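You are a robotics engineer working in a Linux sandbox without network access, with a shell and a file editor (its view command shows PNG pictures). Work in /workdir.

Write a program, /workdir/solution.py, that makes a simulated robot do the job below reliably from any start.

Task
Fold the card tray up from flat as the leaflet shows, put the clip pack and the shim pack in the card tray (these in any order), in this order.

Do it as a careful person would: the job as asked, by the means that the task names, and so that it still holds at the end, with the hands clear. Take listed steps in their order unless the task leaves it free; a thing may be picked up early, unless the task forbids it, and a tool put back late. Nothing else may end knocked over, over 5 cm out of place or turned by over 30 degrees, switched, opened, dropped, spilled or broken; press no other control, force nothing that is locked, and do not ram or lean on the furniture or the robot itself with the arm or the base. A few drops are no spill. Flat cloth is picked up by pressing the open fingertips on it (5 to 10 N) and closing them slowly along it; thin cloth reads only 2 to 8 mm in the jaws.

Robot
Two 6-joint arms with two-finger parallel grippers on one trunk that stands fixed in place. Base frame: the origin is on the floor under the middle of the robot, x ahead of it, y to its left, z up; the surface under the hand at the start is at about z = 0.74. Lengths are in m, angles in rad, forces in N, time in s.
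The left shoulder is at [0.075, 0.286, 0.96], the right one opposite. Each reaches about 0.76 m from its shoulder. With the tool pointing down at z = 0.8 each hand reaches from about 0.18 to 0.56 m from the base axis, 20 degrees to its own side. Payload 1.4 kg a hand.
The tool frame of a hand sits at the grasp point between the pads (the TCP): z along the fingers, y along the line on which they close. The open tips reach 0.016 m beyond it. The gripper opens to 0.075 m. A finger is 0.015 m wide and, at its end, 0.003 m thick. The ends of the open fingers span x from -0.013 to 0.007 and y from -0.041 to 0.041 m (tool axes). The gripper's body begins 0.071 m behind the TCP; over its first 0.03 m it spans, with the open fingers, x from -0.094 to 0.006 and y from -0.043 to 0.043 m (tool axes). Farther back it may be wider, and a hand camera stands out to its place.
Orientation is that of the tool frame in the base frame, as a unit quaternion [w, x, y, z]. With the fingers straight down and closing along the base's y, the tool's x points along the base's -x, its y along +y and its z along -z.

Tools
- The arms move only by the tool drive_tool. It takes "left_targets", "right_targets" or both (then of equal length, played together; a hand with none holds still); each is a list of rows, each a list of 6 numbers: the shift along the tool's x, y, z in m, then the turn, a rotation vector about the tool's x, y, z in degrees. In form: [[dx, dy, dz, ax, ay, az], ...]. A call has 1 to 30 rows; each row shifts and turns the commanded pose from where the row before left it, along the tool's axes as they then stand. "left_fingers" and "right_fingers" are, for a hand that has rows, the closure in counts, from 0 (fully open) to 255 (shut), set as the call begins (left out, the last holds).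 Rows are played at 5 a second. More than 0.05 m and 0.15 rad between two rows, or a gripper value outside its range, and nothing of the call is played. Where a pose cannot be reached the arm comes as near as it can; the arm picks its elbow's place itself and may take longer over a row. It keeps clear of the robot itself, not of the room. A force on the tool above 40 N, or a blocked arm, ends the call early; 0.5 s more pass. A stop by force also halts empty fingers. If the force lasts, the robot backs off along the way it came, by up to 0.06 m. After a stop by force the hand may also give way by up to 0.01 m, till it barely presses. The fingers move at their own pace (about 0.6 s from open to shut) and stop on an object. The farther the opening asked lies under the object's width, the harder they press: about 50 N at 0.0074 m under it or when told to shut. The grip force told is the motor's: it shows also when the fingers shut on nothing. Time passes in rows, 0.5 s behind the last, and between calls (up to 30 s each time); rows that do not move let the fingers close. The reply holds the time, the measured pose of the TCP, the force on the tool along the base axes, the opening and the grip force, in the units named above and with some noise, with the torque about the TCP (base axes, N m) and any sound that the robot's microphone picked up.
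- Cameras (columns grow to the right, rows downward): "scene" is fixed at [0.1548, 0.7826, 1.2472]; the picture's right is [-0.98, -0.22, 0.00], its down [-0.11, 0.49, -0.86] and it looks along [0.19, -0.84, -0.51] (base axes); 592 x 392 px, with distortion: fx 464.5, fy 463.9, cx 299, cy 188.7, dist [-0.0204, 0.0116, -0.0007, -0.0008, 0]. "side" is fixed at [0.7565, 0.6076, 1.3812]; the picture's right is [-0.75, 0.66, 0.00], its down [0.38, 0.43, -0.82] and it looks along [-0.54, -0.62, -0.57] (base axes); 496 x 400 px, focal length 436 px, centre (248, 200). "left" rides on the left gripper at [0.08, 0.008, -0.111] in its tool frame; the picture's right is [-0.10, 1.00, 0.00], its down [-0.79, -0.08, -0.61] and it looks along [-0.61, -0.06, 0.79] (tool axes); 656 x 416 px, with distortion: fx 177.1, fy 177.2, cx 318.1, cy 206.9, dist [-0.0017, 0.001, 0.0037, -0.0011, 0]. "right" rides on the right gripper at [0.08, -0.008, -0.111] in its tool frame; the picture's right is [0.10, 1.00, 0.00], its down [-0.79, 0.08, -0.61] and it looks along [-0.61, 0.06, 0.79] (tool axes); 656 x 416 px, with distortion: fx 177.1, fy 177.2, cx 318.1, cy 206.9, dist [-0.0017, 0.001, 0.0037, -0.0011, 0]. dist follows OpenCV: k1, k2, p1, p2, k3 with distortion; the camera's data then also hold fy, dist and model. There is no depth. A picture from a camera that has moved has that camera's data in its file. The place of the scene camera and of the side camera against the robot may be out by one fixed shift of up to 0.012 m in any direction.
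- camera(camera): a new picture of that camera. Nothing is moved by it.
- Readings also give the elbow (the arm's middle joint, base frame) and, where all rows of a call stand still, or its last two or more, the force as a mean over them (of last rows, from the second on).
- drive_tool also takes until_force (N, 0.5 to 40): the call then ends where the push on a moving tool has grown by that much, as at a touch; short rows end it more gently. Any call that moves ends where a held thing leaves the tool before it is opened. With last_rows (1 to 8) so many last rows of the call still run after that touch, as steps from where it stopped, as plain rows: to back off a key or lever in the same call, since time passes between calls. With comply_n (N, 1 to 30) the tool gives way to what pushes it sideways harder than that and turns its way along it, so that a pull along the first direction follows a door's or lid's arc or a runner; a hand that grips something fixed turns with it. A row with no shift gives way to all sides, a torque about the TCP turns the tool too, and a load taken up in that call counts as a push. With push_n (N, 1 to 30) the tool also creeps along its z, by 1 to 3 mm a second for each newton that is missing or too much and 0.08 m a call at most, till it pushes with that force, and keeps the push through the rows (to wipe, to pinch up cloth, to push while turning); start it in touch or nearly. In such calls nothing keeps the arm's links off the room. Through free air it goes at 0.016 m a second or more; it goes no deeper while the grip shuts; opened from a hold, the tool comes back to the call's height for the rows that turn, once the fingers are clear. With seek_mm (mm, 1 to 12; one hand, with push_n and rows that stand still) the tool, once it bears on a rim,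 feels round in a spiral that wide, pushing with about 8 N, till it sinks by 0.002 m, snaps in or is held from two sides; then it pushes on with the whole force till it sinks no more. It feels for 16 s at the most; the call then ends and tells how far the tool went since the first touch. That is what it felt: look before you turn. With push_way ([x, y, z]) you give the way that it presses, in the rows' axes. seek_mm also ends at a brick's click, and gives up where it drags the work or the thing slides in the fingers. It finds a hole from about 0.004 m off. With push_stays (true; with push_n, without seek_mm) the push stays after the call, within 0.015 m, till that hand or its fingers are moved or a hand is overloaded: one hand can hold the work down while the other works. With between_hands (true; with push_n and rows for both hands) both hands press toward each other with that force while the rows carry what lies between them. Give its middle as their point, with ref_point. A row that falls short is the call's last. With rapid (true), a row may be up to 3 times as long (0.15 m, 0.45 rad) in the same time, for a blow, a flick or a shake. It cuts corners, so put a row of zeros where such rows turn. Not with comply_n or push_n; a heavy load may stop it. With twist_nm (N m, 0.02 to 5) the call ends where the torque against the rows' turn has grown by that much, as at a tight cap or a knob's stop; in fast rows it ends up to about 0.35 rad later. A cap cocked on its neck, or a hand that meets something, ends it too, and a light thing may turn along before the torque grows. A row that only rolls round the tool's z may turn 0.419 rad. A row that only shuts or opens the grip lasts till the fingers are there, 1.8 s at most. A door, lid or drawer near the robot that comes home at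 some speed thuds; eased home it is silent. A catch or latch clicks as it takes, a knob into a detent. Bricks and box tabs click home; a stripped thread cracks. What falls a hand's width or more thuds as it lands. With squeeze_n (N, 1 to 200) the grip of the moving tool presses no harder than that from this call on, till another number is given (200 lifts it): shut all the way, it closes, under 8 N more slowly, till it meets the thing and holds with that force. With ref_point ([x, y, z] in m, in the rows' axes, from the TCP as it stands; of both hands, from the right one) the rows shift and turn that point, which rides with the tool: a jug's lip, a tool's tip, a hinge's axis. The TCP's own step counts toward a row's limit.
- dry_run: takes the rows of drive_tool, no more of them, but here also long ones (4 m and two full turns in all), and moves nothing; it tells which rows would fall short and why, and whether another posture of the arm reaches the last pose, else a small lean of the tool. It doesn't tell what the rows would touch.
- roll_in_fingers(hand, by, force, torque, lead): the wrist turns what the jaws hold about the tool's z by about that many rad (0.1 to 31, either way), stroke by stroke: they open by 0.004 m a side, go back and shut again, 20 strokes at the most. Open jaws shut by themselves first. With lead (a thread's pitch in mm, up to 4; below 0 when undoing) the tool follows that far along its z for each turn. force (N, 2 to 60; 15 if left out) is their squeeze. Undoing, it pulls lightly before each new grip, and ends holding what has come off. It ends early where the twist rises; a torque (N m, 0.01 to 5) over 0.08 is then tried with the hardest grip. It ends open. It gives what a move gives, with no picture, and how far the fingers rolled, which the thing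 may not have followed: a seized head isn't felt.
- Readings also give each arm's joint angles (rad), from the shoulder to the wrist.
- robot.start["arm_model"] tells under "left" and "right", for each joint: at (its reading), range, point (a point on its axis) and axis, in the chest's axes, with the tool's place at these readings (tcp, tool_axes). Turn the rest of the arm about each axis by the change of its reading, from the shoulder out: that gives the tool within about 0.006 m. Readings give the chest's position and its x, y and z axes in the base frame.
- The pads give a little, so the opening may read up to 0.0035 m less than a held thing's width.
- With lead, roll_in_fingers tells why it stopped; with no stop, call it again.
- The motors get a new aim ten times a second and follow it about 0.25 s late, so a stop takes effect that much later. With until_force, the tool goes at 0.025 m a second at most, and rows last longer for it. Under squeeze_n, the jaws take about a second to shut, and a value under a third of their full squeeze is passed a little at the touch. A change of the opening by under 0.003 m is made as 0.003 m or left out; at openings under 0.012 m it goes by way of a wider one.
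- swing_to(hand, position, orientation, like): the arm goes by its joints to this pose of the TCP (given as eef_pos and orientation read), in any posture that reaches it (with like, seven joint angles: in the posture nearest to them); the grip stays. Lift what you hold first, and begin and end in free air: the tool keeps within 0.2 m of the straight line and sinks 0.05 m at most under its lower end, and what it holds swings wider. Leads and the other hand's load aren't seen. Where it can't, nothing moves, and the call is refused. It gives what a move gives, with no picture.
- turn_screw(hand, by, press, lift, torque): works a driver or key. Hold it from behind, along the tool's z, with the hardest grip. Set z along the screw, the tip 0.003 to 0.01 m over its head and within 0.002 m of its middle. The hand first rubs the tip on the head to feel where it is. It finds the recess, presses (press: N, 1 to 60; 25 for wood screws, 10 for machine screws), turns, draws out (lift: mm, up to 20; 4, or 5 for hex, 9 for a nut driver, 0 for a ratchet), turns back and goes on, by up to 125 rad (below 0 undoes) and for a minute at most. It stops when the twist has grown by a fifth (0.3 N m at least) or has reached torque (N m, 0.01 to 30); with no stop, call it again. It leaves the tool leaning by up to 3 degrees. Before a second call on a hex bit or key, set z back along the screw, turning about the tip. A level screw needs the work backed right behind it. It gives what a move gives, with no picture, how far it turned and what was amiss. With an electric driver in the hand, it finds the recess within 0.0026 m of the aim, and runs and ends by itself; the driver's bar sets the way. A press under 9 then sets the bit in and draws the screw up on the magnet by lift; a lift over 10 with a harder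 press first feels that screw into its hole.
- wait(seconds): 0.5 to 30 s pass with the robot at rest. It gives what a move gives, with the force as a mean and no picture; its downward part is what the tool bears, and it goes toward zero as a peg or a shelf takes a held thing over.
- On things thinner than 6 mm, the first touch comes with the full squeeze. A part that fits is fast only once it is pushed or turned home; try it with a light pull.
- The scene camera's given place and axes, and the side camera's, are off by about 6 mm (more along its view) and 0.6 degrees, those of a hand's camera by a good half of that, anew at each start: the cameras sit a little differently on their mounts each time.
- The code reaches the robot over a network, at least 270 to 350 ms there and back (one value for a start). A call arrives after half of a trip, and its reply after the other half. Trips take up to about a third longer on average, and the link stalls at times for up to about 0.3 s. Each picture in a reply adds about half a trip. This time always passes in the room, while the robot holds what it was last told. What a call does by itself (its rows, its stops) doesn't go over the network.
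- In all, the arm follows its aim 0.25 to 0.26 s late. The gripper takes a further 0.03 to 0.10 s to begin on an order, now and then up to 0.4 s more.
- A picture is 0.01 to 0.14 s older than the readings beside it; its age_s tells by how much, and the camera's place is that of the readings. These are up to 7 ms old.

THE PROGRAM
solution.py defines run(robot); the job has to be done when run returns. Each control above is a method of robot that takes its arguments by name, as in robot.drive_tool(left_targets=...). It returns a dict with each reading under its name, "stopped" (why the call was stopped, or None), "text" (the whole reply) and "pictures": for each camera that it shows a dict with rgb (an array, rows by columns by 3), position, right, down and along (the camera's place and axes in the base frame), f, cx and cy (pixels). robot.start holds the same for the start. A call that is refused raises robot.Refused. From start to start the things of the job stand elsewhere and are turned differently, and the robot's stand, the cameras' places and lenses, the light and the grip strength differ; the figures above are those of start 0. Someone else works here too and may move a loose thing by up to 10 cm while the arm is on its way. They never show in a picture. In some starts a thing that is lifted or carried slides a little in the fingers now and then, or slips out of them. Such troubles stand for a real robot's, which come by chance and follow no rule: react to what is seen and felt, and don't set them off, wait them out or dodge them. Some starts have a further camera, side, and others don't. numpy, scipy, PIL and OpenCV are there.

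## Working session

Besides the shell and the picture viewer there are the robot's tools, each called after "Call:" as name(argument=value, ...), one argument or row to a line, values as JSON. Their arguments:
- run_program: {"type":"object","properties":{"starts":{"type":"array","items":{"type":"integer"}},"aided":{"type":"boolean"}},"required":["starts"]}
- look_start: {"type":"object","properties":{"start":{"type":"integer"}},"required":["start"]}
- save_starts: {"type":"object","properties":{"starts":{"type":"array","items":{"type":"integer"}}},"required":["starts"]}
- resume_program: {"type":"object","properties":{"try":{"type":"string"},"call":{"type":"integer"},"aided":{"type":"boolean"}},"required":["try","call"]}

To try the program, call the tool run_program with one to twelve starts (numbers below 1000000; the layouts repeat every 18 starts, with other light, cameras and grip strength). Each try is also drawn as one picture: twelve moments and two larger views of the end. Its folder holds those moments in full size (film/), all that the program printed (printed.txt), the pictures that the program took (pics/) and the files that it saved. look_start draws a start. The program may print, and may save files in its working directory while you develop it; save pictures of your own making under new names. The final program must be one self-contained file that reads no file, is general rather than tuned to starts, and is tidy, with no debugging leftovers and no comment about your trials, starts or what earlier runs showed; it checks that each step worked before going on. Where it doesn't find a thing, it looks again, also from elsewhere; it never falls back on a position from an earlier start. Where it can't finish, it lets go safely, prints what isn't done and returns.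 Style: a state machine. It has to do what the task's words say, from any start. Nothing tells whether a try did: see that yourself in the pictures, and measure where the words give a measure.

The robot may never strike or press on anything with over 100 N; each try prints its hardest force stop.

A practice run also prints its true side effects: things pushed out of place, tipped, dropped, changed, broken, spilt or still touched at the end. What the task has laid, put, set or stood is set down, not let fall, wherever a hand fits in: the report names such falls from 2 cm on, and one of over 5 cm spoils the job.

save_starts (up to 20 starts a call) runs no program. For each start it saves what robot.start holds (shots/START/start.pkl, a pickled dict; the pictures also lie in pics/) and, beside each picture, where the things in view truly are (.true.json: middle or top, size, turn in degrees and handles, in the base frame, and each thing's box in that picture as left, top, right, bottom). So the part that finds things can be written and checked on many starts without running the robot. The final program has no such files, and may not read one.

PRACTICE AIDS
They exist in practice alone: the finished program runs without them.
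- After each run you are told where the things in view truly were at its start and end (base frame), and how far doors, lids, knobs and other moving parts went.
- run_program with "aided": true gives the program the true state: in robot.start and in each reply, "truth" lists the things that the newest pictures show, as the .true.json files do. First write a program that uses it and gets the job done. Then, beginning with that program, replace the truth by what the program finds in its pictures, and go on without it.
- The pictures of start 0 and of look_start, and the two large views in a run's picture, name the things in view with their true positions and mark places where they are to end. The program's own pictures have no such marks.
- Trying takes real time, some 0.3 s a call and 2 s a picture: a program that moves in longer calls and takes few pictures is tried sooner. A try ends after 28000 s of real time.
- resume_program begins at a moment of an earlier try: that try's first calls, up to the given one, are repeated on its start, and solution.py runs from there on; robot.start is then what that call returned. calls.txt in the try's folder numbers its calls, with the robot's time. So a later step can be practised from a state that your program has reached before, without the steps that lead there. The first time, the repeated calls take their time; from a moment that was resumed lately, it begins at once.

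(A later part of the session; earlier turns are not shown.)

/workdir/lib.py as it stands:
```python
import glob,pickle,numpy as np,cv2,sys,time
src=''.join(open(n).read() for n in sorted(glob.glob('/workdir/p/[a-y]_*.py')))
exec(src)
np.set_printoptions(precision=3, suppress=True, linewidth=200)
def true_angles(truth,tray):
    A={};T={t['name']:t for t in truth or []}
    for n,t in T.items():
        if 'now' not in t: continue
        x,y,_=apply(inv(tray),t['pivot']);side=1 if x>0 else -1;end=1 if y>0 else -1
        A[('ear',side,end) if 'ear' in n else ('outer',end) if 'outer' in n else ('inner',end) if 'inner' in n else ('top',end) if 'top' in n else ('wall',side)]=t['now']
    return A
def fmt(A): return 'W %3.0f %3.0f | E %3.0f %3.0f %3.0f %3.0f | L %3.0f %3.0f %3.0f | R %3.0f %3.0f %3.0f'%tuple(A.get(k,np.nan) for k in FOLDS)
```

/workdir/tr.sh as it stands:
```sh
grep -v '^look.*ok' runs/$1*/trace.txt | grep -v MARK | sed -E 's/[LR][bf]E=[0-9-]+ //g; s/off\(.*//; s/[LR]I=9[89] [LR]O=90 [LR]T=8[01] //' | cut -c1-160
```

```bash
cd /workdir && cat p/d_rig.py p/b_tray.py; bash tr.sh 077_start41 | head -100
```

```text
# ---------------------------------------------------------------- the robot

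STIFFNESS = np.array([80, 80, 80, 10, 10, 10.0])
FRICTION_LAG = np.array([0.005, 0.023, 0.015, 0.015, 0.013, 0.012])
LINK_WEIGHTS = np.array([1.5, 1.2, 1.3])[:, None] * [0, 0, -9.8]
# Spread of an arm's errors: joint zeros, flange (shift, turn), shoulder (shift, turn), sag, play.
ARM_SPREAD = np.r_[0.02, 0.025, 0.025, 0.03, 0.03, 0.04, [0.004] * 3, [0.02] * 3, [0.005] * 3, [0.012] * 3,
                   0.004, 0.006, 0.012, 0.004, 0.002, 0.002, 0.003, 0.003, 0.003]
ARM_DRIFT = np.r_[[0.001] * 3, [0.002] * 3, np.zeros(21)]
FINGER_ENDS = np.array([[0.006, 0.0392, 0.0155], [0.006, -0.0392, 0.0155]])

HAND_CORNERS = np.array([(x, side * y, z) for side in (1, -1) for x, y, z in (
    (0, 0.04, 0.016), (-0.098, 0.045, -0.06), (0.007, 0.045, -0.06), (0.1, 0.022, -0.098), (0.105, 0.022, -0.15),
    (-0.06, 0.04, -0.17))])
TRUNK = np.array([[-0.1, -0.455, 0.7], [0.174, 0.455, 0.875]])


def hand_points(gap=OPEN):
    """Points along the edges of a hand whose jaws stand gap mm apart, in the tool's frame."""
    edges = [((-98, 45, -72), (7, 45, -72)), ((7, 22, -98), (105, 22, -98)), ((-60, 40, -170), (30, 40, -170))]
    for bulge in (0, 1):
        tip, waist, root = (gap / 2 + bulge * thickness for thickness in (3, 11, 20))
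        edges += [((6, tip, 16), (7, root, -58)), ((0, tip, 16), (-40, waist, -19)),
                  ((-40, waist, -19), (-98, root, -50))]
    points = np.vstack([np.linspace(a, b, 11) for a, b in edges]) / 1000
    return np.vstack([points, points * (1, -1, 1)])


def inside(points, low, high):
    return ((points > low) & (points < high)).all(-1)


def apart(a, b):
    """Room between two hands at the poses a and b, along the line between them."""
    way = a[:3, 3] - b[:3, 3]
    way /= np.linalg.norm(way)
    return (apply(a, HAND_CORNERS) @ way).min() - (apply(b, HAND_CORNERS) @ way).max()


class Arm:
    """One soft arm: what it reads, what it was told, and how its true pose differs from both."""

    def __init__(self, hand, start):
        self.hand = hand
        self.kin = Kinematics(start['arm_model'][hand], np.array(start['chest position']))
        self.errors = np.zeros(len(ARM_SPREAD))
        self.lag = np.array([0.85 * FRICTION_LAG, -0.85 * FRICTION_LAG])
        self.sightings = ([], [])
        self.fingers = np.eye(4)
        self.read(start)
        self.mount = inv(View(start['pictures'][hand]).pose) @ self.reading
        self.command = self.reading
        self.relax()

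    def read(self, reply):
        self.reading = pose(Rotation.from_quat(np.roll(reply[self.hand + '_orientation'], -1)).as_matrix(),
                            reply[self.hand + '_eef_pos'])
        self.q = self.kin.inverse(self.reading, np.array(reply[self.hand + '_joint angles'])[self.kin.MOVING])[0]
        self.gap = 1000 * reply[self.hand + '_grip_width']

    def relax(self):
        """Take the present pose as the goal, with no push."""
        self.goal, self.aim = self.now(), self.q
        self.way, self.push = np.zeros(6), np.zeros(6)

    def flange(self, q, errors, strain=0):
        """The tool's pose as its camera's mount has it, for joint readings q and these errors."""
        _, axes, points = self.kin.chain(q)
        masses = np.array([(points[1] + points[2]) / 2, (points[2] + points[3]) / 2, points[5]])
        dq = errors[:6] + errors[21:] * strain
        for j in (1, 2, 3):
            dq[j] += errors[17 + j] * axes[j] @ np.cross(masses[j - 1:] - points[j], LINK_WEIGHTS[j - 1:]).sum(0)
        middle = pose(p=(0.35, 0, 0.8))
        return middle @ from_six(errors[12:18]) @ inv(middle) @ self.kin.forward(q + dq) @ from_six(errors[6:12])

    def strain(self):
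        return np.tanh((self.kin.inverse(self.command, self.q)[0] - self.q) / 0.005)

    def now(self):
        return self.flange(self.q, self.errors, self.strain()) @ self.fingers

    def solve(self, T, q, margin=0.05):
        """Joint readings that truly put the fingertip at T, and the turn (rad) it had to give up for that."""
        tip = pose(p=TIP)
        for _ in range(2):
            goal = self.kin.forward(q) @ inv(self.flange(q, self.errors) @ self.fingers) @ T
            q, shift, turn = self.kin.inverse(goal, q, margin)
            if shift > 0.001:
                for _ in range(2):
                    offset = self.kin.forward(q)[:3, :3] @ tip[:3, 3]
                    q, shift, turn = self.kin.inverse(pose(goal[:3, :3], apply(goal, TIP) - offset), q, margin, 0.02)
        return q, (turn if shift < 0.003 else np.inf)

    def plan(self, path, push=None):
        """Commanded poses for a true path; they lead by the joints' lag and by what it takes to push."""
        before, out = self.push, []
        push = before if push is None else push
        aim, way = self.aim, self.way
        ramp = max(min(len(path), 4), int(np.ceil(np.linalg.norm((push - before)[:3]) / 4.5)))
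        for i, T in enumerate(path + path[-1:] * (ramp - len(path))):
            q, turn = self.solve(T, aim)
            if turn > 0.17:
                raise Trouble('the %s hand cannot reach' % self.hand)
            aim, way = q, np.clip(way + (q - aim) / 0.003, -1, 1)
            wrench = before + (push - before) * min(1, (i + 1) / ramp)
            lead = np.abs(way) * np.where(way > 0, *self.lag) + self.kin.jacobian(q)[1].T @ wrench / STIFFNESS
            out.append(self.kin.forward(np.clip(q + lead, *self.kin.limits.T)))
        self.goal, self.aim, self.way, self.push = path[-1], aim, way, push
        return out

    def fits(self, *poses):
        """Whether the hand reaches all these poses with ease and stays clear of the trunk."""
        if any(inside(apply(T, hand_points(50)), *TRUNK).any() for T in poses):
            return False
        q = self.aim
        for T in poses:
            q, turn = self.solve(T, q, 0.11)
            if turn > 0.01:
                return False
        return True

    def learn_lag(self):
        """After a move through free air, what is left of the way is the joints' lag."""
        rest = np.clip(self.aim - self.q, -0.04, 0.04)
        self.lag += 0.6 * rest * np.array([self.way > 0.9, self.way < -0.9])
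        self.lag = np.clip(self.lag, [[-0.005], [-0.04]], [[0.04], [0.005]])

    def astray(self):
        """Whether the joints are farther from their aim than their lag explains."""
        return np.abs(self.aim - self.q).max() > 0.07

    def sight_fingers(self, view):
        """Find the open fingers' ends in a picture, and from them the fingers' place against the camera."""
        if self.gap < OPEN - 1:
            return
        for end, found in zip(FINGER_ENDS, self.sightings):
            guess, behind = view.project(apply(self.mount, [end, end - (0.003, 0, 0.01)]))
            pixel = find_fingertip(view, guess, (guess - behind) / np.linalg.norm(guess - behind))
            if pixel is not None:
                found.append(pixel)
        if all(self.sightings):
            pixels = [np.median(found, 0) for found in self.sightings]

            def misfit(six):
                seen = view.project(apply(self.mount @ from_six(six), FINGER_ENDS))
                return np.r_[(seen - pixels).ravel() / 0.3, six[:3] / 0.003, six[3:] / 0.006]
            self.fingers = from_six(least_squares(misfit, np.zeros(6), x_scale=0.003).x)


class Rig:
    """Both arms and the tray's pose, estimated together from the hand cameras' pictures."""

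    def __init__(self, robot):
        self.robot = robot
        self.arms = {hand: Arm(hand, robot.start) for hand in HANDS}
        self.tray = np.eye(4)
        self.spread = np.diag(np.r_[0.05, 0.05, 0.2, ARM_SPREAD, ARM_SPREAD] ** 2)
        self.clicks = 0

    def take(self, reply):
        for arm in self.arms.values():
            arm.read(reply)
        self.clicks += sum(line.count('click') for line in reply['text'].splitlines() if 'heard' in line)
        return reply

    def swing(self, hand, T):
        """Go to a pose by the joints, after which the arm's commanded pose is known again."""
        arm = self.arms[hand]
        quaternion = np.roll(Rotation.from_matrix(T[:3, :3]).as_quat(), 1)
        like = np.insert(arm.kin.inverse(T, arm.kin.zero)[0], 2, 0)
        try:
            reply = self.take(self.robot.swing_to(hand=hand, position=T[:3, 3].tolist(),
                                                  orientation=quaternion.tolist(), like=like.tolist()))
        except self.robot.Refused as refusal:
            raise Trouble(str(refusal))
        arm.command = arm.reading if reply['stopped'] else T
        arm.relax()

    def wait(self, seconds):
        self.take(self.robot.wait(seconds=seconds))

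    def view(self, camera):
        """A new picture; a hand camera's pose is corrected for the arm's errors."""
        view = View(self.robot.camera(camera=camera)['pictures'][camera])
        if camera in HANDS:
            arm = self.arms[camera]
            arm.q = arm.kin.inverse(view.pose @ arm.mount, arm.q)[0]
            view.pose = self.camera_pose(camera)
        return view

    def camera_pose(self, hand):
        arm = self.arms[hand]
        return arm.flange(arm.q, arm.errors, arm.strain()) @ inv(arm.mount)

    def here(self, hand):
        """The tool's true pose in the tray's frame."""
        return inv(self.tray) @ self.arms[hand].now()

    def aimed(self, hand):
        """The tool's goal in the tray's frame."""
        return inv(self.tray) @ self.arms[hand].goal

    def loosen(self, by=0.03):
        """The tray may have moved by about this much."""
        self.spread[:3, :3] += np.diag([by, by, 6 * by]) ** 2

    def fuse(self, hand, seen, information):
        """Kalman update with the tray's pose as seen by this hand's camera; False if it cannot be right."""
        arm, n = self.arms[hand], len(ARM_SPREAD)
        first = 3 + n * HANDS.index(hand)
        columns = np.r_[0:3, first:first + n]
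        strain = arm.strain()

        def moved(change):
            return pose(rot([0, 0, change[2]]) @ self.tray[:3, :3], self.tray[:3, 3] + [change[0], change[1], 0])

        def expect(change):
            return arm.mount @ inv(arm.flange(arm.q, arm.errors + change[3:], strain)) @ moved(change)

        self.spread[columns[3:], columns[3:]] += ARM_DRIFT ** 2
        noise = 6 * np.linalg.inv(information) + np.diag([0.0007] * 3 + [0.0035] * 3) ** 2
        change, J = np.zeros(len(self.spread)), np.zeros((6, len(self.spread)))
        for _ in range(3):
            base = to_six(inv(seen) @ expect(change[columns]))
            J[:, columns] = np.array([to_six(inv(seen) @ expect(change[columns] + 1e-5 * unit)) - base
                                      for unit in np.eye(len(columns))]).T / 1e-5
            surprise = J @ change - base
            doubt = np.linalg.inv(J @ self.spread @ J.T + noise)
            gain = self.spread @ J.T @ doubt
            change = gain @ surprise
        self.surprise = surprise @ doubt @ surprise
        if self.surprise > 30:
            return False
        self.spread = self.spread - gain @ J @ self.spread
        self.tray = moved(change)
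        for i, name in enumerate(HANDS):
            self.arms[name].errors = self.arms[name].errors + change[3 + n * i:3 + n * (i + 1)]
        return True

    def move(self, ways, step=25, turn=0.1, gap=None, push=None, at=TIP, still=0, free=False, frame=None, **options):
        """Move hands through poses of the frame (the tray's by default), step mm a row.

        gap is the jaws' opening in mm, push the force at the tool's point `at` once it is there.
        With free, the move ends in free air and teaches the arm's lag.
        """
        frame = self.tray if frame is None else frame
        paths = {}
        for hand, way in ways.items():
            arm = self.arms[hand]
            way = [frame @ T for T in np.reshape(way, (-1, 4, 4))]
            wrench = None
            if push is not None:
                force = frame[:3, :3] @ np.array(push[hand] if isinstance(push, dict) else push, float)
                wrench = np.r_[force, np.cross(way[-1][:3, :3] @ np.array(at), force)]
            path = arm.plan(interpolate(arm.goal, way, step / 1000, turn), wrench)
            paths[hand] = path + path[-1:] * (still + 2 * free)
        if gap is not None:
            options.update({hand + '_fingers': int(np.clip(255 * (1 - gap / OPEN), 0, 255)) for hand in ways})
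            options.setdefault('squeeze_n', 200)
        idle = {hand: arm.command for hand, arm in self.arms.items() if hand not in ways}
        if self.play(paths, options) and idle:
            self.play({hand: interpolate(self.arms[hand].command, [T], 0.012, 0.04) for hand, T in idle.items()}, {})
        for hand in ways if free else ():
            self.arms[hand].learn_lag()

    def play(self, paths, options):
        """Play commanded poses, going on after a grip has lost its touch; True if that happened.

        Every stop sets the commanded poses of both arms to the measured ones.
        """
        interrupted = False
        for _ in range(12):
            rows = {}
            for hand in paths:
                paths[hand] = interpolate(self.arms[hand].command, paths[hand], 0.049, 0.145)
            count = min(30, max(map(len, paths.values())))
            for hand, path in paths.items():
                arm = self.arms[hand]
                poses = [arm.command] + (path + path[-1:] * count)[:count]
                steps = [to_six(inv(a) @ b) for a, b in zip(poses, poses[1:])]
                rows[hand + '_targets'] = [np.r_[s[:3], np.degrees(s[3:])].tolist() for s in steps]
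            try:
                reply = self.take(self.robot.drive_tool(**rows, **options))
            except self.robot.Refused as refusal:
                raise Trouble(str(refusal))
            stopped, short = reply['stopped'], 'out of reach' in reply['text']
            for hand, arm in self.arms.items():
                if stopped or (short and hand in paths):
                    arm.command = arm.reading
                elif hand in paths:
                    arm.command = paths[hand][min(count, len(paths[hand])) - 1]
            if short or (stopped and 'held thing' not in stopped):
                raise Trouble(stopped or 'out of reach')
            if stopped:
                interrupted, words = True, stopped.split()
                count = int(words[words.index('row') + 1]) - 1 if 'row' in words else count - 1
            if all(len(path) <= count for path in paths.values()):
                break
            paths = {hand: path[min(count, len(path) - 1):] for hand, path in paths.items()}
        return interrupted


# ---------------------------------------------------------------- the tray's blank

WALL_CREASE, WALL_HEIGHT = 66.5, 61.5
EAR_CREASE = 105.0
OUTER_CREASE, TOP_CREASE, INNER_CREASE, FLAP_END = 108.2, 171.3, 178.0, 237.3
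FLAP = ('outer', 'top', 'inner')
FOLDS = ([('wall', side) for side in (NEAR, FAR)]
         + [('ear', side, end) for side in (NEAR, FAR) for end in (1, -1)]
         + [(part, end) for end in (1, -1) for part in FLAP])
FLAT = dict.fromkeys(FOLDS, 0.0)
LOCKED = (90, 81, 98)
FLAP_SHAPES = ((0, 0, 0), (0, 0, 10), (22, 0, 9), (40, 10, 10), (55, 35, 25), (52, 34, 68), (75, 60, 85), LOCKED)


def hinge(R, x, y):
    """The turn R about the point (x, y) of the blank's middle plane."""
    point = np.array([x / 1000, y / 1000, -CARD / 2])
    return pose(R, point - R @ point)


def panels(angles):
    """Corners (m) of every panel at these fold angles. A panel's crease joins its last and first corner."""
    def corners(T, outline):
        return apply(T, np.c_[np.array(outline) / 1000, np.full(len(outline), -CARD / 2)])

    def strip(T, end, near, far, near_half, far_half):
        return corners(T, [(-near_half, end * near), (-far_half, end * far), (far_half, end * far),
                           (near_half, end * near)])

    out = {'base': strip(np.eye(4), 1, -OUTER_CREASE, OUTER_CREASE, WALL_CREASE, WALL_CREASE)}
    for side in (NEAR, FAR):
        T = hinge(Ry(-side * angles['wall', side]), side * WALL_CREASE, 0)
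        rim = WALL_CREASE + WALL_HEIGHT
        out['wall', side] = corners(T, [(side * x, y * EAR_CREASE) for x, y in
                                        ((WALL_CREASE, -1), (rim, -1), (rim, 1), (WALL_CREASE, 1))])
        for end in (1, -1):
            ear = [(126.3, EAR_CREASE), (123, 141.5), (110.6, 165.5), (71, 165.5), (70, EAR_CREASE)]
            out['ear', side, end] = corners(T @ hinge(Rx(end * angles['ear', side, end]), 0, end * EAR_CREASE),
                                            [(side * x, end * y) for x, y in ear])
    for end in (1, -1):
        T = np.eye(4)
        for part, near, far, halves in (('outer', OUTER_CREASE, TOP_CREASE, (67.7, 67.7)),
                                        ('top', TOP_CREASE, INNER_CREASE, (64.2, 64.2)),
                                        ('inner', INNER_CREASE, FLAP_END, (64.2, 61))):
            T = T @ hinge(Rx(end * angles[part, end]), 0, end * near)
            out[part, end] = strip(T, end, near, far, *halves)
    return out


def slabs(angles):
    """The panels with the card's thickness."""
    out = []
    for corners in panels(angles).values():
        normal = np.cross(corners[1] - corners[0], corners[-1] - corners[0])
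        normal *= CARD / 3 / np.linalg.norm(normal)
        out.append(np.vstack([corners + normal, corners - normal]))
    return out


def draw_blank():
    """The flat blank at 1 px/mm, rows along Y: 1 on bare card, 0 on the table, the slots and the printed frame."""
    half, fine = np.array([150, 260]), 8
    picture = np.zeros((2 * half[::-1] + 1) * fine, np.float32)

    def pixels(points):
        return [np.round((np.array(points) + half) * fine + (fine - 1) / 2).astype(np.int32)]

    for corners in panels(FLAT).values():
        cv2.fillPoly(picture, pixels(corners[:, :2] * 1000), 1)
    frame = []
    for sx, sy in ((1, 1), (-1, 1), (-1, -1), (1, -1)):
        for y0, y1, x0, x1, value in ((98.7, 103.3, 21.3, 49, 0), (237, 240.5, 25, 45, 1)):
            cv2.fillPoly(picture, pixels(np.array([(x0, y0), (x0, y1), (x1, y1), (x1, y0)]) * (sx, sy)), value)
        frame += [(sx * (46.4 + 6 * cosd(a)), sy * (79.2 + 6 * sind(a))) for a in np.linspace(0, 90, 6)[::sx * sy]]
    cv2.polylines(picture, pixels(frame), True, 0, int(1.6 * fine))
    return cv2.resize(picture, None, fx=1 / fine, fy=1 / fine, interpolation=cv2.INTER_AREA)


look r 11 FAILED q-0.01 a1.00 s6 tip (0 0 -0) tray(267 202 36) 
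look r 14 FAILED q0.87 a1.00 s4 tip (-0 0 0) tray(267 202 36) 
clip pack m35 (98 507 740 112) T(105 507 740 -69 0) 14 |  tray(267 202 36) 
shim pack m11 (395 -96 736 28) T(394 -97 740 27 0) 14 |  tray(267 202 36) 
see shim pack m10 (397 -90 736 29) T(394 -97 740 27 0) 17 r p(-66 -322 90) e(-2 1 1) F(-4 0 -1) w75.0 |  tray(267 202 36) 
see shim pack m9 (397 -89 737 30) T(394 -97 740 27 0) 19 r p(-62 -322 36) e(-4 -2 -5) F(1 -0 2) w75.0 |  tray(267 202 36) 
grip (397 -89 737 30) T(394 -96 740 28 0) 23 r p(-57 -318 -2) e(1 1 0) F(-1 -0 4) w54.2 |  tray(267 202 36) 
carried (397 -89 737 30) T(546 -250 820 5 1) 26 r p(-30 -536 84) e(-3 -0 -5) F(-7 4 -2) w54.2 |  tray(267 202 36) 
low (397 -89 737 30) T(542 -250 745 5 2) 28 r p(-31 -533 10) e(-5 2 -2) F(0 -0 -0) w54.2 |  tray(267 202 36) 
down (397 -89 737 30) T(543 -250 741 5 1) 29 r p(-30 -534 5) e(-4 2 -1) F(-0 -0 -1) w54.2 |  tray(267 202 36) 
down (397 -89 737 30) T(544 -250 740 4 1) 30 r p(-29 -535 4) e(-2 1 4) F(-2 1 4) w54.2 |  tray(267 202 36) 
open (397 -89 737 30) T(544 -250 740 5 0) 31 r p(-28 -535 5) e(-1 1 4) F(-2 0 2) w68.2 |  tray(267 202 36) 
M 110 W 0 0 E 0 0 0 0 L 0 0 0 R 0 0 0 <- T W 0 0 E 0 0 0 0 L 0 0 0 R 0 0 0 tray(404 53 6) 
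pinch 120 r p(-103 -71 -5) e(-6 -5 -2) F(-1 -1 26) w59.8 |  tray(400 52 6) 
lift12 121 r p(-101 -69 5) e(-4 -3 -1) F(-5 -1 25) w58.9 | f=15 tray(400 52 6) 
lift22 122 r p(-97 -68 11) e(-3 -2 -1) F(-5 -0 22) w58.9 | f=24 tray(400 52 6) 
M 134 W 4 0 E 1 0 0 0 L 0 0 0 R 0 0 0 <- T W 8 0 E 0 0 0 0 L 0 0 0 R 0 0 0 tray(405 53 7) 
pinch 145 r p(-103 -71 -5) e(-6 -5 -3) F(-1 -2 28) w60.8 | f=8 tray(401 52 7) 
lift14 146 r p(-99 -68 6) e(-4 -2 -2) F(-4 0 25) w60.1 | f=24 tray(401 52 7) 
lift28 147 r p(-95 -67 13) e(-2 -1 -2) F(-5 -1 22) w58.0 | f=39 tray(401 52 7) 
lift42 148 r p(-89 -66 20) e(-1 1 -0) F(1 1 18) w57.0 | f=54 tray(401 52 7) 
M 160 W 30 0 E 0 0 0 0 L 0 0 0 R 0 0 0 <- T W 29 0 E 0 0 0 0 L 0 0 0 R 0 0 0 tray(401 52 7) 
beside 171 r p(-102 -60 5) e(-1 -1 -0) F(-0 -1 2) w75.0 | f=28 tray(401 52 7) 
up30 172 r p(-82 -51 9) e(2 7 4) F(-8 -2 2) w75.0 | f=28 tray(401 52 7) 
up50 173 r p(-69 -51 26) e(1 8 0) F(-3 1 -4) w75.0 | f=48 tray(401 52 7) 
up70 174 r p(-64 -51 33) e(-2 7 3) F(-10 -2 -0) w58.3 | f=62 tray(402 52 8) 
up90 175 r p(-41 -50 39) e(13 8 4) F(-9 -3 1) w40.6 | f=94 tray(403 53 8) 
up115 176 r p(-12 -50 29) e(17 8 -8) F(-11 -2 2) w40.6 | f=131 tray(403 53 8) 
up150 177 r p(-6 -52 28) e(2 7 3) F(1 2 10) w40.6 | f=141 tray(403 53 8) 
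M 192 W 87 0 E 0 0 0 0 L 0 0 0 R 0 0 0 <- T W 82 0 E -4 -4 0 0 L 0 0 0 R 0 0 0 tray(403 53 8) 
pinch 203 l p(93 68 -10) e(-4 2 -8) F(2 -2 23) w65.7 | f=82 tray(404 53 8) 
lift12 204 l p(92 69 -0) e(-2 2 -7) F(6 -2 18) w59.5 | b=15 f=82 tray(404 53 8) 
lift22 205 l p(71 73 -5) e(-24 7 -15) F(0 -1 14) w2.5 | b=2 f=82 tray(406 55 7) 
M 216 W 83 1 E 0 1 0 0 L 0 0 0 R 0 0 0 <- T W 82 3 E -4 -4 0 0 L 0 0 0 R 0 0 0 tray(388 47 9) 
M 238 W 88 1 E 0 0 2 0 L 0 0 0 R 0 0 0 <- T W 82 3 E -4 -4 0 0 L 0 0 0 R 0 0 0 tray(399 50 9) 
pinch 249 l p(93 66 -11) e(-4 0 -9) F(2 -2 24) w64.2 | b=3 f=82 tray(400 51 8) 
lift12 250 l p(91 67 -1) e(-3 1 -7) F(6 -3 18) w59.8 | b=17 f=82 tray(400 51 8) 
lift22 251 l p(90 67 4) e(-5 1 -7) F(5 -2 17) w59.8 | b=25 f=82 tray(400 51 8) 
M 263 W 89 7 E 0 0 0 0 L 0 0 0 R 0 0 0 <- T W 82 10 E -4 -4 0 0 L 0 0 0 R 0 0 0 tray(398 50 9) 
pinch 274 l p(93 69 -10) e(-4 3 -8) F(0 -1 23) w60.5 | b=10 f=82 tray(397 50 9) 
lift14 275 l p(90 70 -0) e(-7 4 -7) F(6 -3 19) w59.2 | b=25 f=82 tray(397 50 9) 
lift28 276 l p(87 70 7) e(-6 4 -6) F(5 -1 16) w58.3 | b=39 f=82 tray(397 50 9) 
lift42 277 l p(84 69 14) e(-5 3 -5) F(1 1 21) w58.0 | b=53 f=82 tray(397 50 9) 
M 289 W 89 24 E 0 0 2 0 L 0 0 0 R 0 0 0 <- T W 82 28 E -4 -4 0 0 L 0 0 0 R 0 0 0 tray(397 49 9) 
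beside 300 l p(103 60 2) e(-2 2 -1) F(-2 2 3) w75.0 | b=28 f=82 tray(397 49 9) 
up24 301 l p(82 62 2) e(-5 3 -1) F(7 -2 -1) w75.0 | b=30 f=82 tray(397 49 9) 
up35 302 l p(76 62 10) e(-5 4 -2) F(7 -1 -4) w75.0 | b=39 f=82 tray(397 49 9) 
up50 303 l p(70 60 25) e(0 2 -1) F(6 -1 -4) w75.0 | b=48 f=82 tray(397 49 9) 
up70 304 l p(67 60 31) e(5 2 1) F(8 -2 -3) w58.3 | b=63 f=82 tray(397 49 9) 
up90 305 l p(51 60 36) e(-3 2 1) F(7 -1 0) w40.6 | b=90 f=82 tray(397 49 9) 
up115 306 l p(9 63 27) e(-20 5 -11) F(7 -2 -0) w40.6 | b=134 f=82 tray(395 50 11) 
up150 307 l p(4 63 23) e(-4 4 -1) F(2 1 13) w40.6 | b=142 f=82 tray(394 50 11) 
M 322 W 89 83 E 0 0 0 0 L 0 0 0 R 0 0 0 <- T W 82 84 E -4 -4 -7 -7 L 0 0 0 R 0 0 0 tray(394 50 11) 
M 344 W 88 83 E 0 0 0 0 L 0 0 0 R 0 0 0 <- T W 82 83 E -4 -4 -7 -7 L 0 0 0 R 0 0 0 tray(398 50 9) 
swept 354 l p(65 70 26) e(-5 3 -1) F(-4 4 2) w74.7 | b=78 f=82 tray(398 50 9) 
ear 355 l p(56 71 21) e(-7 4 -6) F(3 0 -0) w41.2 | b=79 f=82 tray(398 50 9) 
swept 361 l p(-70 70 26) e(0 3 -1) F(-2 3 3) w75.0 | b=78 f=78 tray(398 50 9) 
ear 362 l p(-60 65 29) e(3 -2 3) F(-3 2 2) w39.7 | b=78 f=78 tray(398 50 9) 
M 376 W 80 78 E 79 0 76 0 L 0 0 0 R 0 0 0 <- T W 79 78 E 78 -4 74 -7 L 0 0 0 R 0 0 0 tray(398 50 9) 
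swept 386 r p(65 -71 26) e(-6 -4 -1) F(-7 -1 1) w74.7 | b=79 f=79 tray(398 50 9) 
ear 387 r p(61 -72 23) e(-2 -5 -3) F(4 -1 0) w43.1 | b=76 f=79 tray(398 50 9) 
swept 393 r p(-70 -69 28) e(1 -2 2) F(-3 -3 2) w74.7 | b=79 f=78 tray(398 50 9) 
ear 394 r p(-58 -68 30) e(5 -1 4) F(-3 0 2) w43.1 | b=79 f=77 tray(398 50 9) 
M 408 W 78 81 E 79 77 75 75 L 0 0 0 R 0 0 0 <- T W 77 79 E 78 76 74 74 L 0 0 0 R 0 0 0 tray(398 50 9) 
pinch 422 l p(-8 204 -6) e(-2 6 -3) F(3 -1 16) w67.9 | b=79 f=77 tray(398 50 9) 
lift 425 l p(-6 202 10) e(-0 5 -3) F(-1 4 18) w62.9 | LI=23 LT=8 b=79 f=77 tray(398 50 9) 
STOP 430 stopped in row 5 (left hand): the arm was blocked; the commanded pose is now the measured one
  ! 430 the left forearm leant on something, up to 11 N
TROUBLE lift flap: stopped in row 5 (left hand): the arm was blocked; the commanded pose is now the measured one
M 446 W 78 81 E 79 77 75 75 L 0 1 6 R 0 0 0 <- T W 77 79 E 78 76 74 73 L 0 0 8 R 0 0 0 tray(400 44 10) 
M 468 W 78 80 E 64 64 72 74 L 0 1 7 R 0 0 0 <- T W 77 79 E 61 63 71 73 L 0 0 8 R 0 0 0 tray(404 48 7) 
STOP 476 stopped in row 6 (left hand): the arm was blocked; the commanded pose is now the measured one
  ! 476 the left forearm leant on something, up to 30 N
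TROUBLE lift flap: stopped in row 6 (left hand): the arm was blocked; the commanded pose is now the measured one
M 492 W 78 81 E 61 65 72 74 L 0 0 7 R 0 0 0 <- T W 77 79 E 61 63 71 73 L 0 0 8 R 0 0 0 tray(406 41 7) 
p0 502 l p(-1 203 15) e(5 12 -2) F(3 7 2) w49.9 | LI=10 LO=2 b=79 f=77 tray(407 41 7) 
p1 503 l p(-6 132 111) e(0 5 -5) F(1 1 -3) w50.2 | LI=18 LO=56 LT=9 b=76 f=75 tray(407 41 7) 
M 516 W 77 77 E 76 64 75 74 L 23 3 11 R 0 0 0 <- T W 75 76 E 78 63 74 73 L 24 1 10 R 0 0 0 tray(407 41 7) 
  ! 525 the left forearm leant on something, up to 5 N
roll 526 l p(-10 213 37) e(-4 0 -2) F(2 2 -3) w16.4 | LI=10 LO=25 b=76 f=75 tray(407 41 7) 
roll 527 l p(-6 193 54) e(-0 3 -2) F(2 2 -2) w29.5 | LI=12 LO=38 LT=3 b=76 f=75 tray(407 41 7) 
roll 528 l p(-5 159 66) e(1 3 -2) F(3 3 -1) w29.5 | LI=13 LO=59 LT=4 b=76 f=75 tray(407 41 7) 
roll 529 l p(-4 123 75) e(2 0 -0) F(4 1 -2) w29.5 | LI=13 LO=83 LT=4 b=76 f=75 tray(407 41 7) 
roll 530 l p(-5 105 74) e(1 -1 -0) F(3 3 -1) w29.5 | LI=15 LO=92 LT=8 b=75 f=75 tray(407 41 7) 
roll 531 l p(-6 96 69) e(0 -3 0) F(0 2 2) w36.6 | LI=22 LO=95 LT=24 b=76 f=75 tray(407 41 7) 
roll 532 l p(-6 96 63) e(0 -3 -1) F(-3 3 5) w39.7 | LI=22 LO=94 LT=42 b=75 f=75 tray(407 41 7) 
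roll 533 l p(-6 92 63) e(0 5 -4) F(-3 4 2) w60.5 | LI=21 LO=94 LT=46 b=75 f=75 tray(407 41 7) 
r1 533 l p(-6 92 63) e(0 5 -4) F(-3 4 2) w60.5 | LI=21 LO=94 LT=46 b=75 f=75 tray(407 41 7) 
grip 540 r p(-60 -61 27) e(6 1 3) F(-4 -1 0) w1.9 | LI=20 LO=90 LT=48 b=75 f=92 tray(411 32 7) 
grip 547 r p(69 -62 24) e(2 -0 -0) F(9 2 0) w2.2 | LI=19 LO=90 LT=47 b=90 f=87 tray(414 30 8) 
roll 549 l p(-7 79 55) e(-1 -4 -2) F(-4 4 2) w60.5 | LI=21 LO=90 LT=70 b=90 f=87 tray(414 30 8) 
roll 550 l p(-6 81 40) e(0 -4 -5) F(-3 4 3) w56.7 | LI=21 LO=90 LT=91 b=90 f=87 tray(414 30 8) 
roll 551 l p(-5 85 28) e(1 -2 -3) F(0 0 4) w48.7 | LI=28 LO=90 LT=100 b=90 f=86 tray(414 30 8) 
roll 552 l p(-6 91 22) e(0 -2 -2) F(0 -1 5) w35.0 | LI=46 LO=90 LT=100 b=90 f=86 tray(414 29 8) 
r2 552 l p(-6 91 22) e(0 -2 -2) F(0 -1 5) w35.0 | LI=46 LO=90 LT=100 b=90 f=86 tray(414 29 8) 
shut 553 l p(-5 104 20) e(1 0 1) F(5 -2 6) w8.4 | LI=111 LO=90 LT=69 b=90 f=85 tray(414 29 8) 
  ! 555 heard: click, click
slide 555 l p(-6 104 16) e(-0 -1 -0) F(0 -1 10) w9.3 | LI=100 LO=90 LT=80 b=90 f=87 tray(414 29 8) 
M 570 W 91 91 E 92 64 79 73 L 97 80 98 R 0 0 0 <- T W 88 90 E 90 63 90 73 L 90 80 99 R 0 0 0 tray(414 29 8) 
M 592 W 94 93 E 100 59 91 64 L 91 75 99 R 0 0 0 <- T W 88 91 E 90 59 90 62 L 90 84 95 R 0 0 0 tray(397 74 4) 
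```

```bash
cd /workdir && bash tr.sh 077_start41 | sed -n 101,190p | cut -c1-130; ls runs/077_start41* runs/077_start41*/film | head -40; cat tb3.py; cat p/z_dev.py; cat x/all.py
```

```text
M 614 W 93 93 E 95 59 105 58 L 91 76 98 R 0 0 0 <- T W 88 91 E 90 59 90 57 L 90 84 95 R 0 0 0 tray(396 79 3) 
M 636 W 94 93 E 91 59 105 57 L 91 78 99 R 0 0 0 <- T W 88 91 E 90 59 90 57 L 90 84 95 R 0 0 0 tray(393 82 2) 
M 658 W 94 92 E 91 59 105 57 L 91 78 98 R 0 0 0 <- T W 88 91 E 90 59 90 56 L 90 85 95 R 0 0 0 tray(392 84 2) 
M 680 W 93 93 E 95 59 105 52 L 91 77 98 R 0 0 0 <- T W 88 91 E 90 59 90 52 L 90 85 95 R 0 0 0 tray(393 86 1) 
M 702 W 93 93 E 93 60 105 53 L 91 76 100 R 0 0 0 <- T W 88 91 E 90 59 90 52 L 90 85 94 R 0 0 0 tray(393 86 1) 
M 724 W 93 93 E 95 60 97 51 L 91 77 98 R 0 0 0 <- T W 88 91 E 90 59 90 51 L 90 85 94 R 0 0 0 tray(393 85 0) 
M 746 W 93 93 E 91 60 101 51 L 91 78 98 R 0 0 0 <- T W 88 91 E 90 59 90 51 L 90 86 94 R 0 0 0 tray(394 83 2) 
M 768 W 93 93 E 95 60 105 51 L 91 78 99 R 0 0 0 <- T W 88 91 E 90 59 90 51 L 90 86 94 R 0 0 0 tray(393 85 0) 
M 790 W 94 93 E 91 60 101 50 L 91 77 99 R 0 0 0 <- T W 88 91 E 90 59 90 51 L 90 86 94 R 0 0 0 tray(394 84 2) 
M 812 W 93 93 E 93 59 105 51 L 91 76 100 R 0 0 0 <- T W 88 91 E 90 59 90 51 L 90 86 94 R 0 0 0 tray(392 86 1) 
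M 834 W 94 93 E 89 60 105 52 L 91 77 99 R 0 0 0 <- T W 88 91 E 90 59 90 51 L 90 86 94 R 0 0 0 tray(393 85 2) 
M 856 W 93 93 E 91 60 105 51 L 91 77 99 R 0 0 0 <- T W 88 91 E 90 59 90 51 L 90 86 93 R 0 0 0 tray(394 81 2) 
M 878 W 94 93 E 89 59 105 50 L 91 77 98 R 0 0 0 <- T W 88 91 E 90 59 90 50 L 90 86 93 R 0 0 0 tray(392 85 1) 
M 900 W 94 93 E 93 60 104 51 L 91 78 98 R 0 0 0 <- T W 88 91 E 90 59 90 50 L 90 86 93 R 0 0 0 tray(392 84 2) 
M 922 W 93 93 E 92 60 105 50 L 91 77 98 R 0 0 0 <- T W 88 91 E 90 59 90 50 L 90 86 93 R 0 0 0 tray(394 85 2) 
M 944 W 93 93 E 92 60 95 51 L 91 76 98 R 0 0 0 <- T W 88 91 E 90 59 90 50 L 90 86 93 R 0 0 0 tray(395 81 2) 
M 966 W 94 93 E 91 59 105 50 L 91 78 98 R 0 0 0 <- T W 88 91 E 90 59 90 50 L 90 87 93 R 0 0 0 tray(392 84 0) 
swept 977 r p(70 -70 28) e(-1 -3 1) F(-6 -4 1) w74.7 | LI=93 LO=90 LT=86 b=91 f=88 tray(392 84 0) 
ear 978 r p(58 -72 19) e(-5 -5 -8) F(6 1 -3) w42.8 | LI=93 LO=90 LT=86 b=91 f=88 tray(392 84 0) 
M 992 W 95 92 E 91 59 105 79 L 91 79 98 R 0 0 0 <- T W 89 91 E 90 59 90 78 L 90 87 93 R 0 0 0 tray(392 84 0) 
pinch 1007 r p(-3 -203 -4) e(3 -6 -1) F(-4 -0 20) w69.1 | LI=93 LO=90 LT=86 b=91 f=88 tray(392 85 0) 
lift 1010 r p(-3 -200 13) e(3 -2 -2) F(-4 -5 22) w62.3 | LI=93 LO=90 LT=86 RI=23 RT=7 b=91 f=88 tray(392 86 0) 
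p0 1017 r p(-2 -198 15) e(4 -7 -2) F(3 -3 1) w49.9 | LI=93 LO=90 LT=86 RI=11 RO=2 b=91 f=88 tray(392 86 0) 
p1 1018 r p(-7 -126 111) e(-1 1 -5) F(1 -1 -3) w49.9 | LI=93 LO=90 LT=86 RI=9 RT=21 b=90 f=88 tray(392 86 0) 
M 1031 W 94 91 E 91 60 105 79 L 91 79 98 R 5 7 13 <- T W 88 90 E 90 61 90 78 L 90 87 93 R 0 21 9 tray(392 86 0) 
p0 1042 r p(-4 -193 16) e(2 -2 -2) F(4 -2 1) w49.9 | LI=93 LO=90 LT=86 RI=9 RT=21 b=90 f=88 tray(391 86 0) 
p1 1043 r p(-8 -126 111) e(-2 1 -5) F(1 -1 -2) w49.9 | LI=93 LO=90 LT=86 RI=10 RT=21 b=90 f=88 tray(391 86 0) 
M 1056 W 94 91 E 91 62 105 80 L 91 78 98 R 1 7 24 <- T W 88 90 E 90 61 90 78 L 90 87 93 R 0 21 10 tray(391 87 0) 
p0 1067 r p(-5 -198 15) e(1 -7 -2) F(3 -3 -1) w49.6 | LI=93 LO=90 LT=86 RI=10 RT=21 b=90 f=88 tray(390 88 0) 
p1 1068 r p(-6 -125 118) e(0 1 2) F(0 -1 -3) w49.6 | LI=93 LO=90 LT=86 RI=10 RT=21 b=90 f=88 tray(390 88 0) 
M 1081 W 94 91 E 92 60 105 78 L 91 78 98 R 1 15 17 <- T W 88 90 E 90 61 90 78 L 90 87 93 R 0 21 10 tray(390 88 0) 
p0 1092 r p(-4 -194 16) e(2 -3 -2) F(3 -0 -1) w49.9 | LI=93 LO=90 LT=86 RI=10 RT=21 b=90 f=88 tray(390 89 0) 
p1 1093 r p(-5 -126 115) e(1 0 -1) F(-0 -1 -2) w49.9 | LI=93 LO=90 LT=86 RI=10 RT=21 b=90 f=88 tray(390 89 0) 
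M 1106 W 94 91 E 93 62 105 79 L 91 78 98 R 1 7 25 <- T W 88 90 E 90 61 90 78 L 90 87 93 R 0 21 10 tray(390 89 0) 
p0 1117 r p(-5 -192 16) e(1 -1 -1) F(1 -1 -0) w49.9 | LI=93 LO=90 LT=87 RI=10 RT=21 b=90 f=88 tray(389 91 -1) 
p1 1118 r p(-9 -129 111) e(-3 -2 -5) F(-0 -1 -2) w49.9 | LI=93 LO=90 LT=87 RI=10 RT=21 b=90 f=88 tray(389 91 -1) 
M 1131 W 95 91 E 91 61 104 78 L 91 79 98 R 1 6 24 <- T W 88 90 E 90 61 90 78 L 90 87 93 R 0 21 10 tray(389 91 -1) 
p0 1142 r p(-8 -191 16) e(-2 -0 -1) F(3 -1 -1) w49.9 | LI=93 LO=90 LT=87 RI=10 RT=21 b=90 f=88 tray(389 92 -1) 
p1 1143 r p(-5 -128 116) e(1 -1 0) F(-0 -0 -2) w49.9 | LI=93 LO=90 LT=87 RI=10 RT=22 b=90 f=88 tray(389 92 -1) 
M 1156 W 94 91 E 89 61 105 79 L 91 79 98 R 1 7 24 <- T W 88 90 E 90 61 90 78 L 90 87 93 R 0 22 10 tray(389 92 -1) 
p0 1167 r p(-5 -198 15) e(1 -7 -2) F(1 -2 0) w49.6 | LI=93 LO=90 LT=87 RI=10 RT=22 b=90 f=88 tray(388 93 -1) 
p1 1168 r p(-8 -129 116) e(-2 -3 -0) F(-1 -2 -2) w49.6 | LI=93 LO=90 LT=87 RI=10 RT=22 b=90 f=88 tray(388 93 -1) 
M 1181 W 94 91 E 88 61 105 80 L 91 79 98 R 1 7 25 <- T W 88 90 E 90 61 90 78 L 90 87 93 R 0 22 10 tray(388 93 -1) 
* Not done: the tray is not folded; the clip pack is not in the tray; the shim pack is not in the tray.
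cpu 197
runs/077_start41:
calls.txt
film
film.png
log.pkl
pics
printed.txt
solution.py
states.pkl
trace.txt

runs/077_start41/film:
00_0s.png
01_66s.png
02_111s.png
03_225s.png
04_449s.png
05_702s.png
06_867s.png
07_1190s.png
08_1629s.png
09_2118s.png
10_2348s.png
11_2616s.png
from lib import *
ims=[]
for r in sys.argv[1:]:
    S=pickle.load(open(f'runs/{r}/states.pkl','rb'));s=list(S.values())[1];B=Bench.__new__(Bench);B.room=s['bench']['d']['room'];tray=s['rig']['tray'];x,y,_=tray[:3,3]
    W=B.best_pose(np.clip(x - 0.07, 0.39, 0.41), np.clip(y, -0.02, 0.06), ELBOW_ROOM)
    print(r,W[:2,3],yaw_of(W),B.least_room(W,ELBOW_ROOM))
    im=np.dstack([np.where(B.room>0,200,60)]*3).astype(np.uint8);im[B.room>45,0]=255;im[B.cells(apply(W,np.array(ELBOW_ROOM)/1000))]=(0,0,255)
    im=np.ascontiguousarray(im.transpose(1,0,2)[::-1,::-1]);cv2.putText(im,r,(3,155),0,.5,(0,0,255),1);ims.append(im)
ims+=[ims[0]*0]*(-len(ims)%4)
cv2.imwrite('v/a.png',np.vstack([np.hstack(ims[i:i+4]) for i in range(0,len(ims),4)]))

# ================================================================ development harness
import pickle, copy, time
np.set_printoptions(precision=4, suppress=True, linewidth=200)
class Dev:
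    n=0;log=[];states={};truth=None;last={};J=None;V=1;r=None
    @staticmethod
    def things(): return {t['name']:t for t in Dev.truth or []}
    @staticmethod
    def angles():
        sh={'right':'R','left':'L','front':'f','back':'b','ear':'E','outer':'O','inner':'I','wall':'','top':'T'}
        return ' '.join(sorted(''.join(sh[w] for w in n.split()[2:])+'=%.0f'%t['now'] for n,t in Dev.things().items() if 'now' in t and abs(t['now'])>1.4))
    @staticmethod
    def off():
        t=Dev.things().get('card tray');T=Dev.J.rig.tray
        return '' if not t else 'tray(%.0f %.0f %.0f)%s off(%.0f %.0f %.0f)'%(*np.array(t['centre'][:2])*1000,wrap(t['yaw']+90),' TILT%d'%t['tilt'] if t['tilt'] else '',*(T[:2,3]-t['centre'][:2])*1000,wrap(yaw_of(T)-t['yaw']-90))
L1=lambda v:'('+' '.join('%.0f'%x for x in v)+')'
class Proxy:
    def __init__(s,robot): s.robot=robot;s.start=robot.start;s.Refused=robot.Refused;Dev.truth=robot.start.get('truth');Dev.r=robot.start
    def __getattr__(s,k):
        def f(**a):
            r=getattr(s.robot,k)(**a);Dev.n+=1;Dev.truth=r.get('truth') or Dev.truth
            if Dev.J is not None and Dev.J.work is not None: Dev.A.update(true_angles(Dev.truth,Dev.J.rig.tray))
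            if k!='camera':
                Dev.r=r;Dev.log.append(dict(kind=k,n=Dev.n,a={i:v for i,v in a.items() if 'targets' not in i},r={i:v for i,v in r.items() if i!='pictures'}))
                if r['stopped'] and (Dev.V>1 or 'held thing' not in r['stopped']): print('STOP',Dev.n,r['stopped'][:110])
                for l in r['text'].split('\n'):
                    if not l.startswith(('t:','left_','right_','chest','stops so')) and 'joints allow' not in l and l.strip() and not (r['stopped'] and r['stopped'] in l): print('  !',Dev.n,l[:200])
            else: Dev.log.append(dict(kind='cam',n=Dev.n,name=a['camera'],c=r['pictures'][a['camera']],truth=r.get('truth')))
            return r
        return f
def say(tag,*hs,v=1):
    if Dev.V<v: return
    g=Dev.J.rig;R=g.tray[:3,:3].T
    print(tag,Dev.n,*['%s p%s e%s F%s w%.1f'%(h[0],L1(1000*apply(g.here(h),TIP)),L1(1000*(apply(g.here(h),TIP)-apply(g.aimed(h),TIP))),L1(R@np.array(Dev.r[h+'_ft_force'])),g.arms[h].gap) for h in hs],'|',Dev.angles(),Dev.off())
def flat_(o):
    if isinstance(o,dict) and type(o) is dict: return {k:flat_(v) for k,v in o.items()}
    if isinstance(o,(list,tuple)): return type(o)(flat_(v) for v in o)
    if isinstance(o,(Pack,Bench,Arm,Kinematics)): return {'__c':type(o).__name__,'d':flat_(o.__dict__)}
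    return copy.deepcopy(o)
def unflat_(o):
    if type(o) is dict and '__c' in o:
        C=globals()[o['__c']];x=C.__new__(C);x.__dict__.update(unflat_(o['d']));return x
    if type(o) is dict: return {k:unflat_(v) for k,v in o.items()}
    if isinstance(o,(list,tuple)): return type(o)(unflat_(v) for v in o)
    return o
def mark(name):
    J=Dev.J;d=lambda o,*ex:flat_({k:v for k,v in o.__dict__.items() if k not in ex})
    if name.startswith('decide'): return
    Dev.states[name]=dict(n=Dev.n,job=d(J,'rig','eyes','hands','porter'),rig=d(J.rig,'robot'),eyes=d(J.eyes,'rig'),bench=flat_(J.porter.bench))
    if Dev.V>0: print('MARK',name,J.state[1:])
def restore(robot,st):
    J=Job.__new__(Job);J.__dict__.update(unflat_(st['job']));J.rig=Rig.__new__(Rig);J.rig.__dict__.update(unflat_(st['rig']));J.rig.robot=robot
    J.eyes=Eyes.__new__(Eyes);J.eyes.__dict__.update(unflat_(st['eyes']));J.eyes.rig=J.rig;Dev.n=st['n']
    J.hands=Hands(J.rig,J.eyes);J.porter=Porter(J.rig,J.eyes,list(J.packs.values()));J.porter.bench=unflat_(st['bench'])
    return J
_look=Eyes.look
def _l(s,hand,view=None):
    b=s.rig.here(hand);T0=s.rig.tray;view=view or s.rig.view(hand);cam=view.pose;a0=dict(s.angles);s.area=1;v=_look(s,hand,view);e=[e for e in Dev.log if e['kind']=='cam' and e['c'] is view.lens][-1]
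    e.update(before=inv(cam)@T0,after=inv(s.rig.camera_pose(hand))@s.rig.tray,seen=view.tray if v else None,tray=s.rig.tray,angles0=a0,angles=dict(s.angles),gap=s.rig.arms[hand].gap,loaded=s.loaded)
    if Dev.V>0: print('look',hand[0],e['n'],'ok' if v else 'FAILED','q%.2f a%.2f s%.0f'%(s.quality,s.area,getattr(s.rig,'surprise',0)),'tip',L1(1000*(apply(s.rig.here(hand),TIP)-apply(b,TIP))),Dev.off())
    return v
Eyes.look=_l
def fmt(A): return 'W %.0f %.0f E %.0f %.0f %.0f %.0f L %.0f %.0f %.0f R %.0f %.0f %.0f'%tuple(A.get(k,np.nan)+.01 for k in FOLDS)
def report(J,views):
    Dev.A.update(true_angles(Dev.truth,J.rig.tray));Dev.log.append(dict(kind='inspect',n=Dev.n,views=[e['n'] for e in Dev.log if e['kind']=='cam' and any(e['c'] is v.lens for v in views)],A=dict(Dev.A),M=dict(J.eyes.angles)))
    print('M',Dev.n,fmt(J.eyes.angles),*(['<- T',fmt(Dev.A)] if Dev.truth else []),Dev.off())
def pk(p):
    t=Dev.things().get(p.name);s='' if p.pose is None else L1([*p.pose[:3,3]*1000,yaw_of(p.pose)])
    return s+('' if not t else ' T'+L1([*np.array(t['centre'][:2])*1000,t['foot_top_z'][0]*1000,wrap(t['yaw']-90),t['tilt']]))
Dev.A={}
def true_angles(truth,tray):
    A={};T={t['name']:t for t in truth or []}
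    for n,t in T.items():
        if 'now' not in t: continue
        x,y,_=apply(inv(tray),t['pivot']);side=1 if x>0 else -1;end=1 if y>0 else -1
        A[('ear',side,end) if 'ear' in n else ('outer',end) if 'outer' in n else ('inner',end) if 'inner' in n else ('top',end) if 'top' in n else ('wall',side)]=t['now']
    return A
def print(*a,_p=print,**k):
    with open('trace.txt','a') as f: _p(*a,file=f)
    if Dev.loud or str(a[0]).startswith(('*','TROUBLE','STOP')): _p(*a,**k)
Dev.loud=True
def run(robot):
    Dev.loud=False
    Dev.J=None;Dev.log=[];Dev.states={};Dev.n=0;Dev.A={};robot=Proxy(robot);t0=time.process_time();Dev.J=J=restore(robot,STATE) if STATE else Job(robot)
    try: job(J)
    except Trouble as e: print('TROUBLE',e)
    finally:
        mark('end');print('cpu %.0f'%(time.process_time()-t0));pickle.dump(Dev.states,open('states.pkl','wb'));pickle.dump(dict(log=Dev.log,blank=J.eyes.blank),open('log.pkl','wb'))
def job(J): J.run()
```

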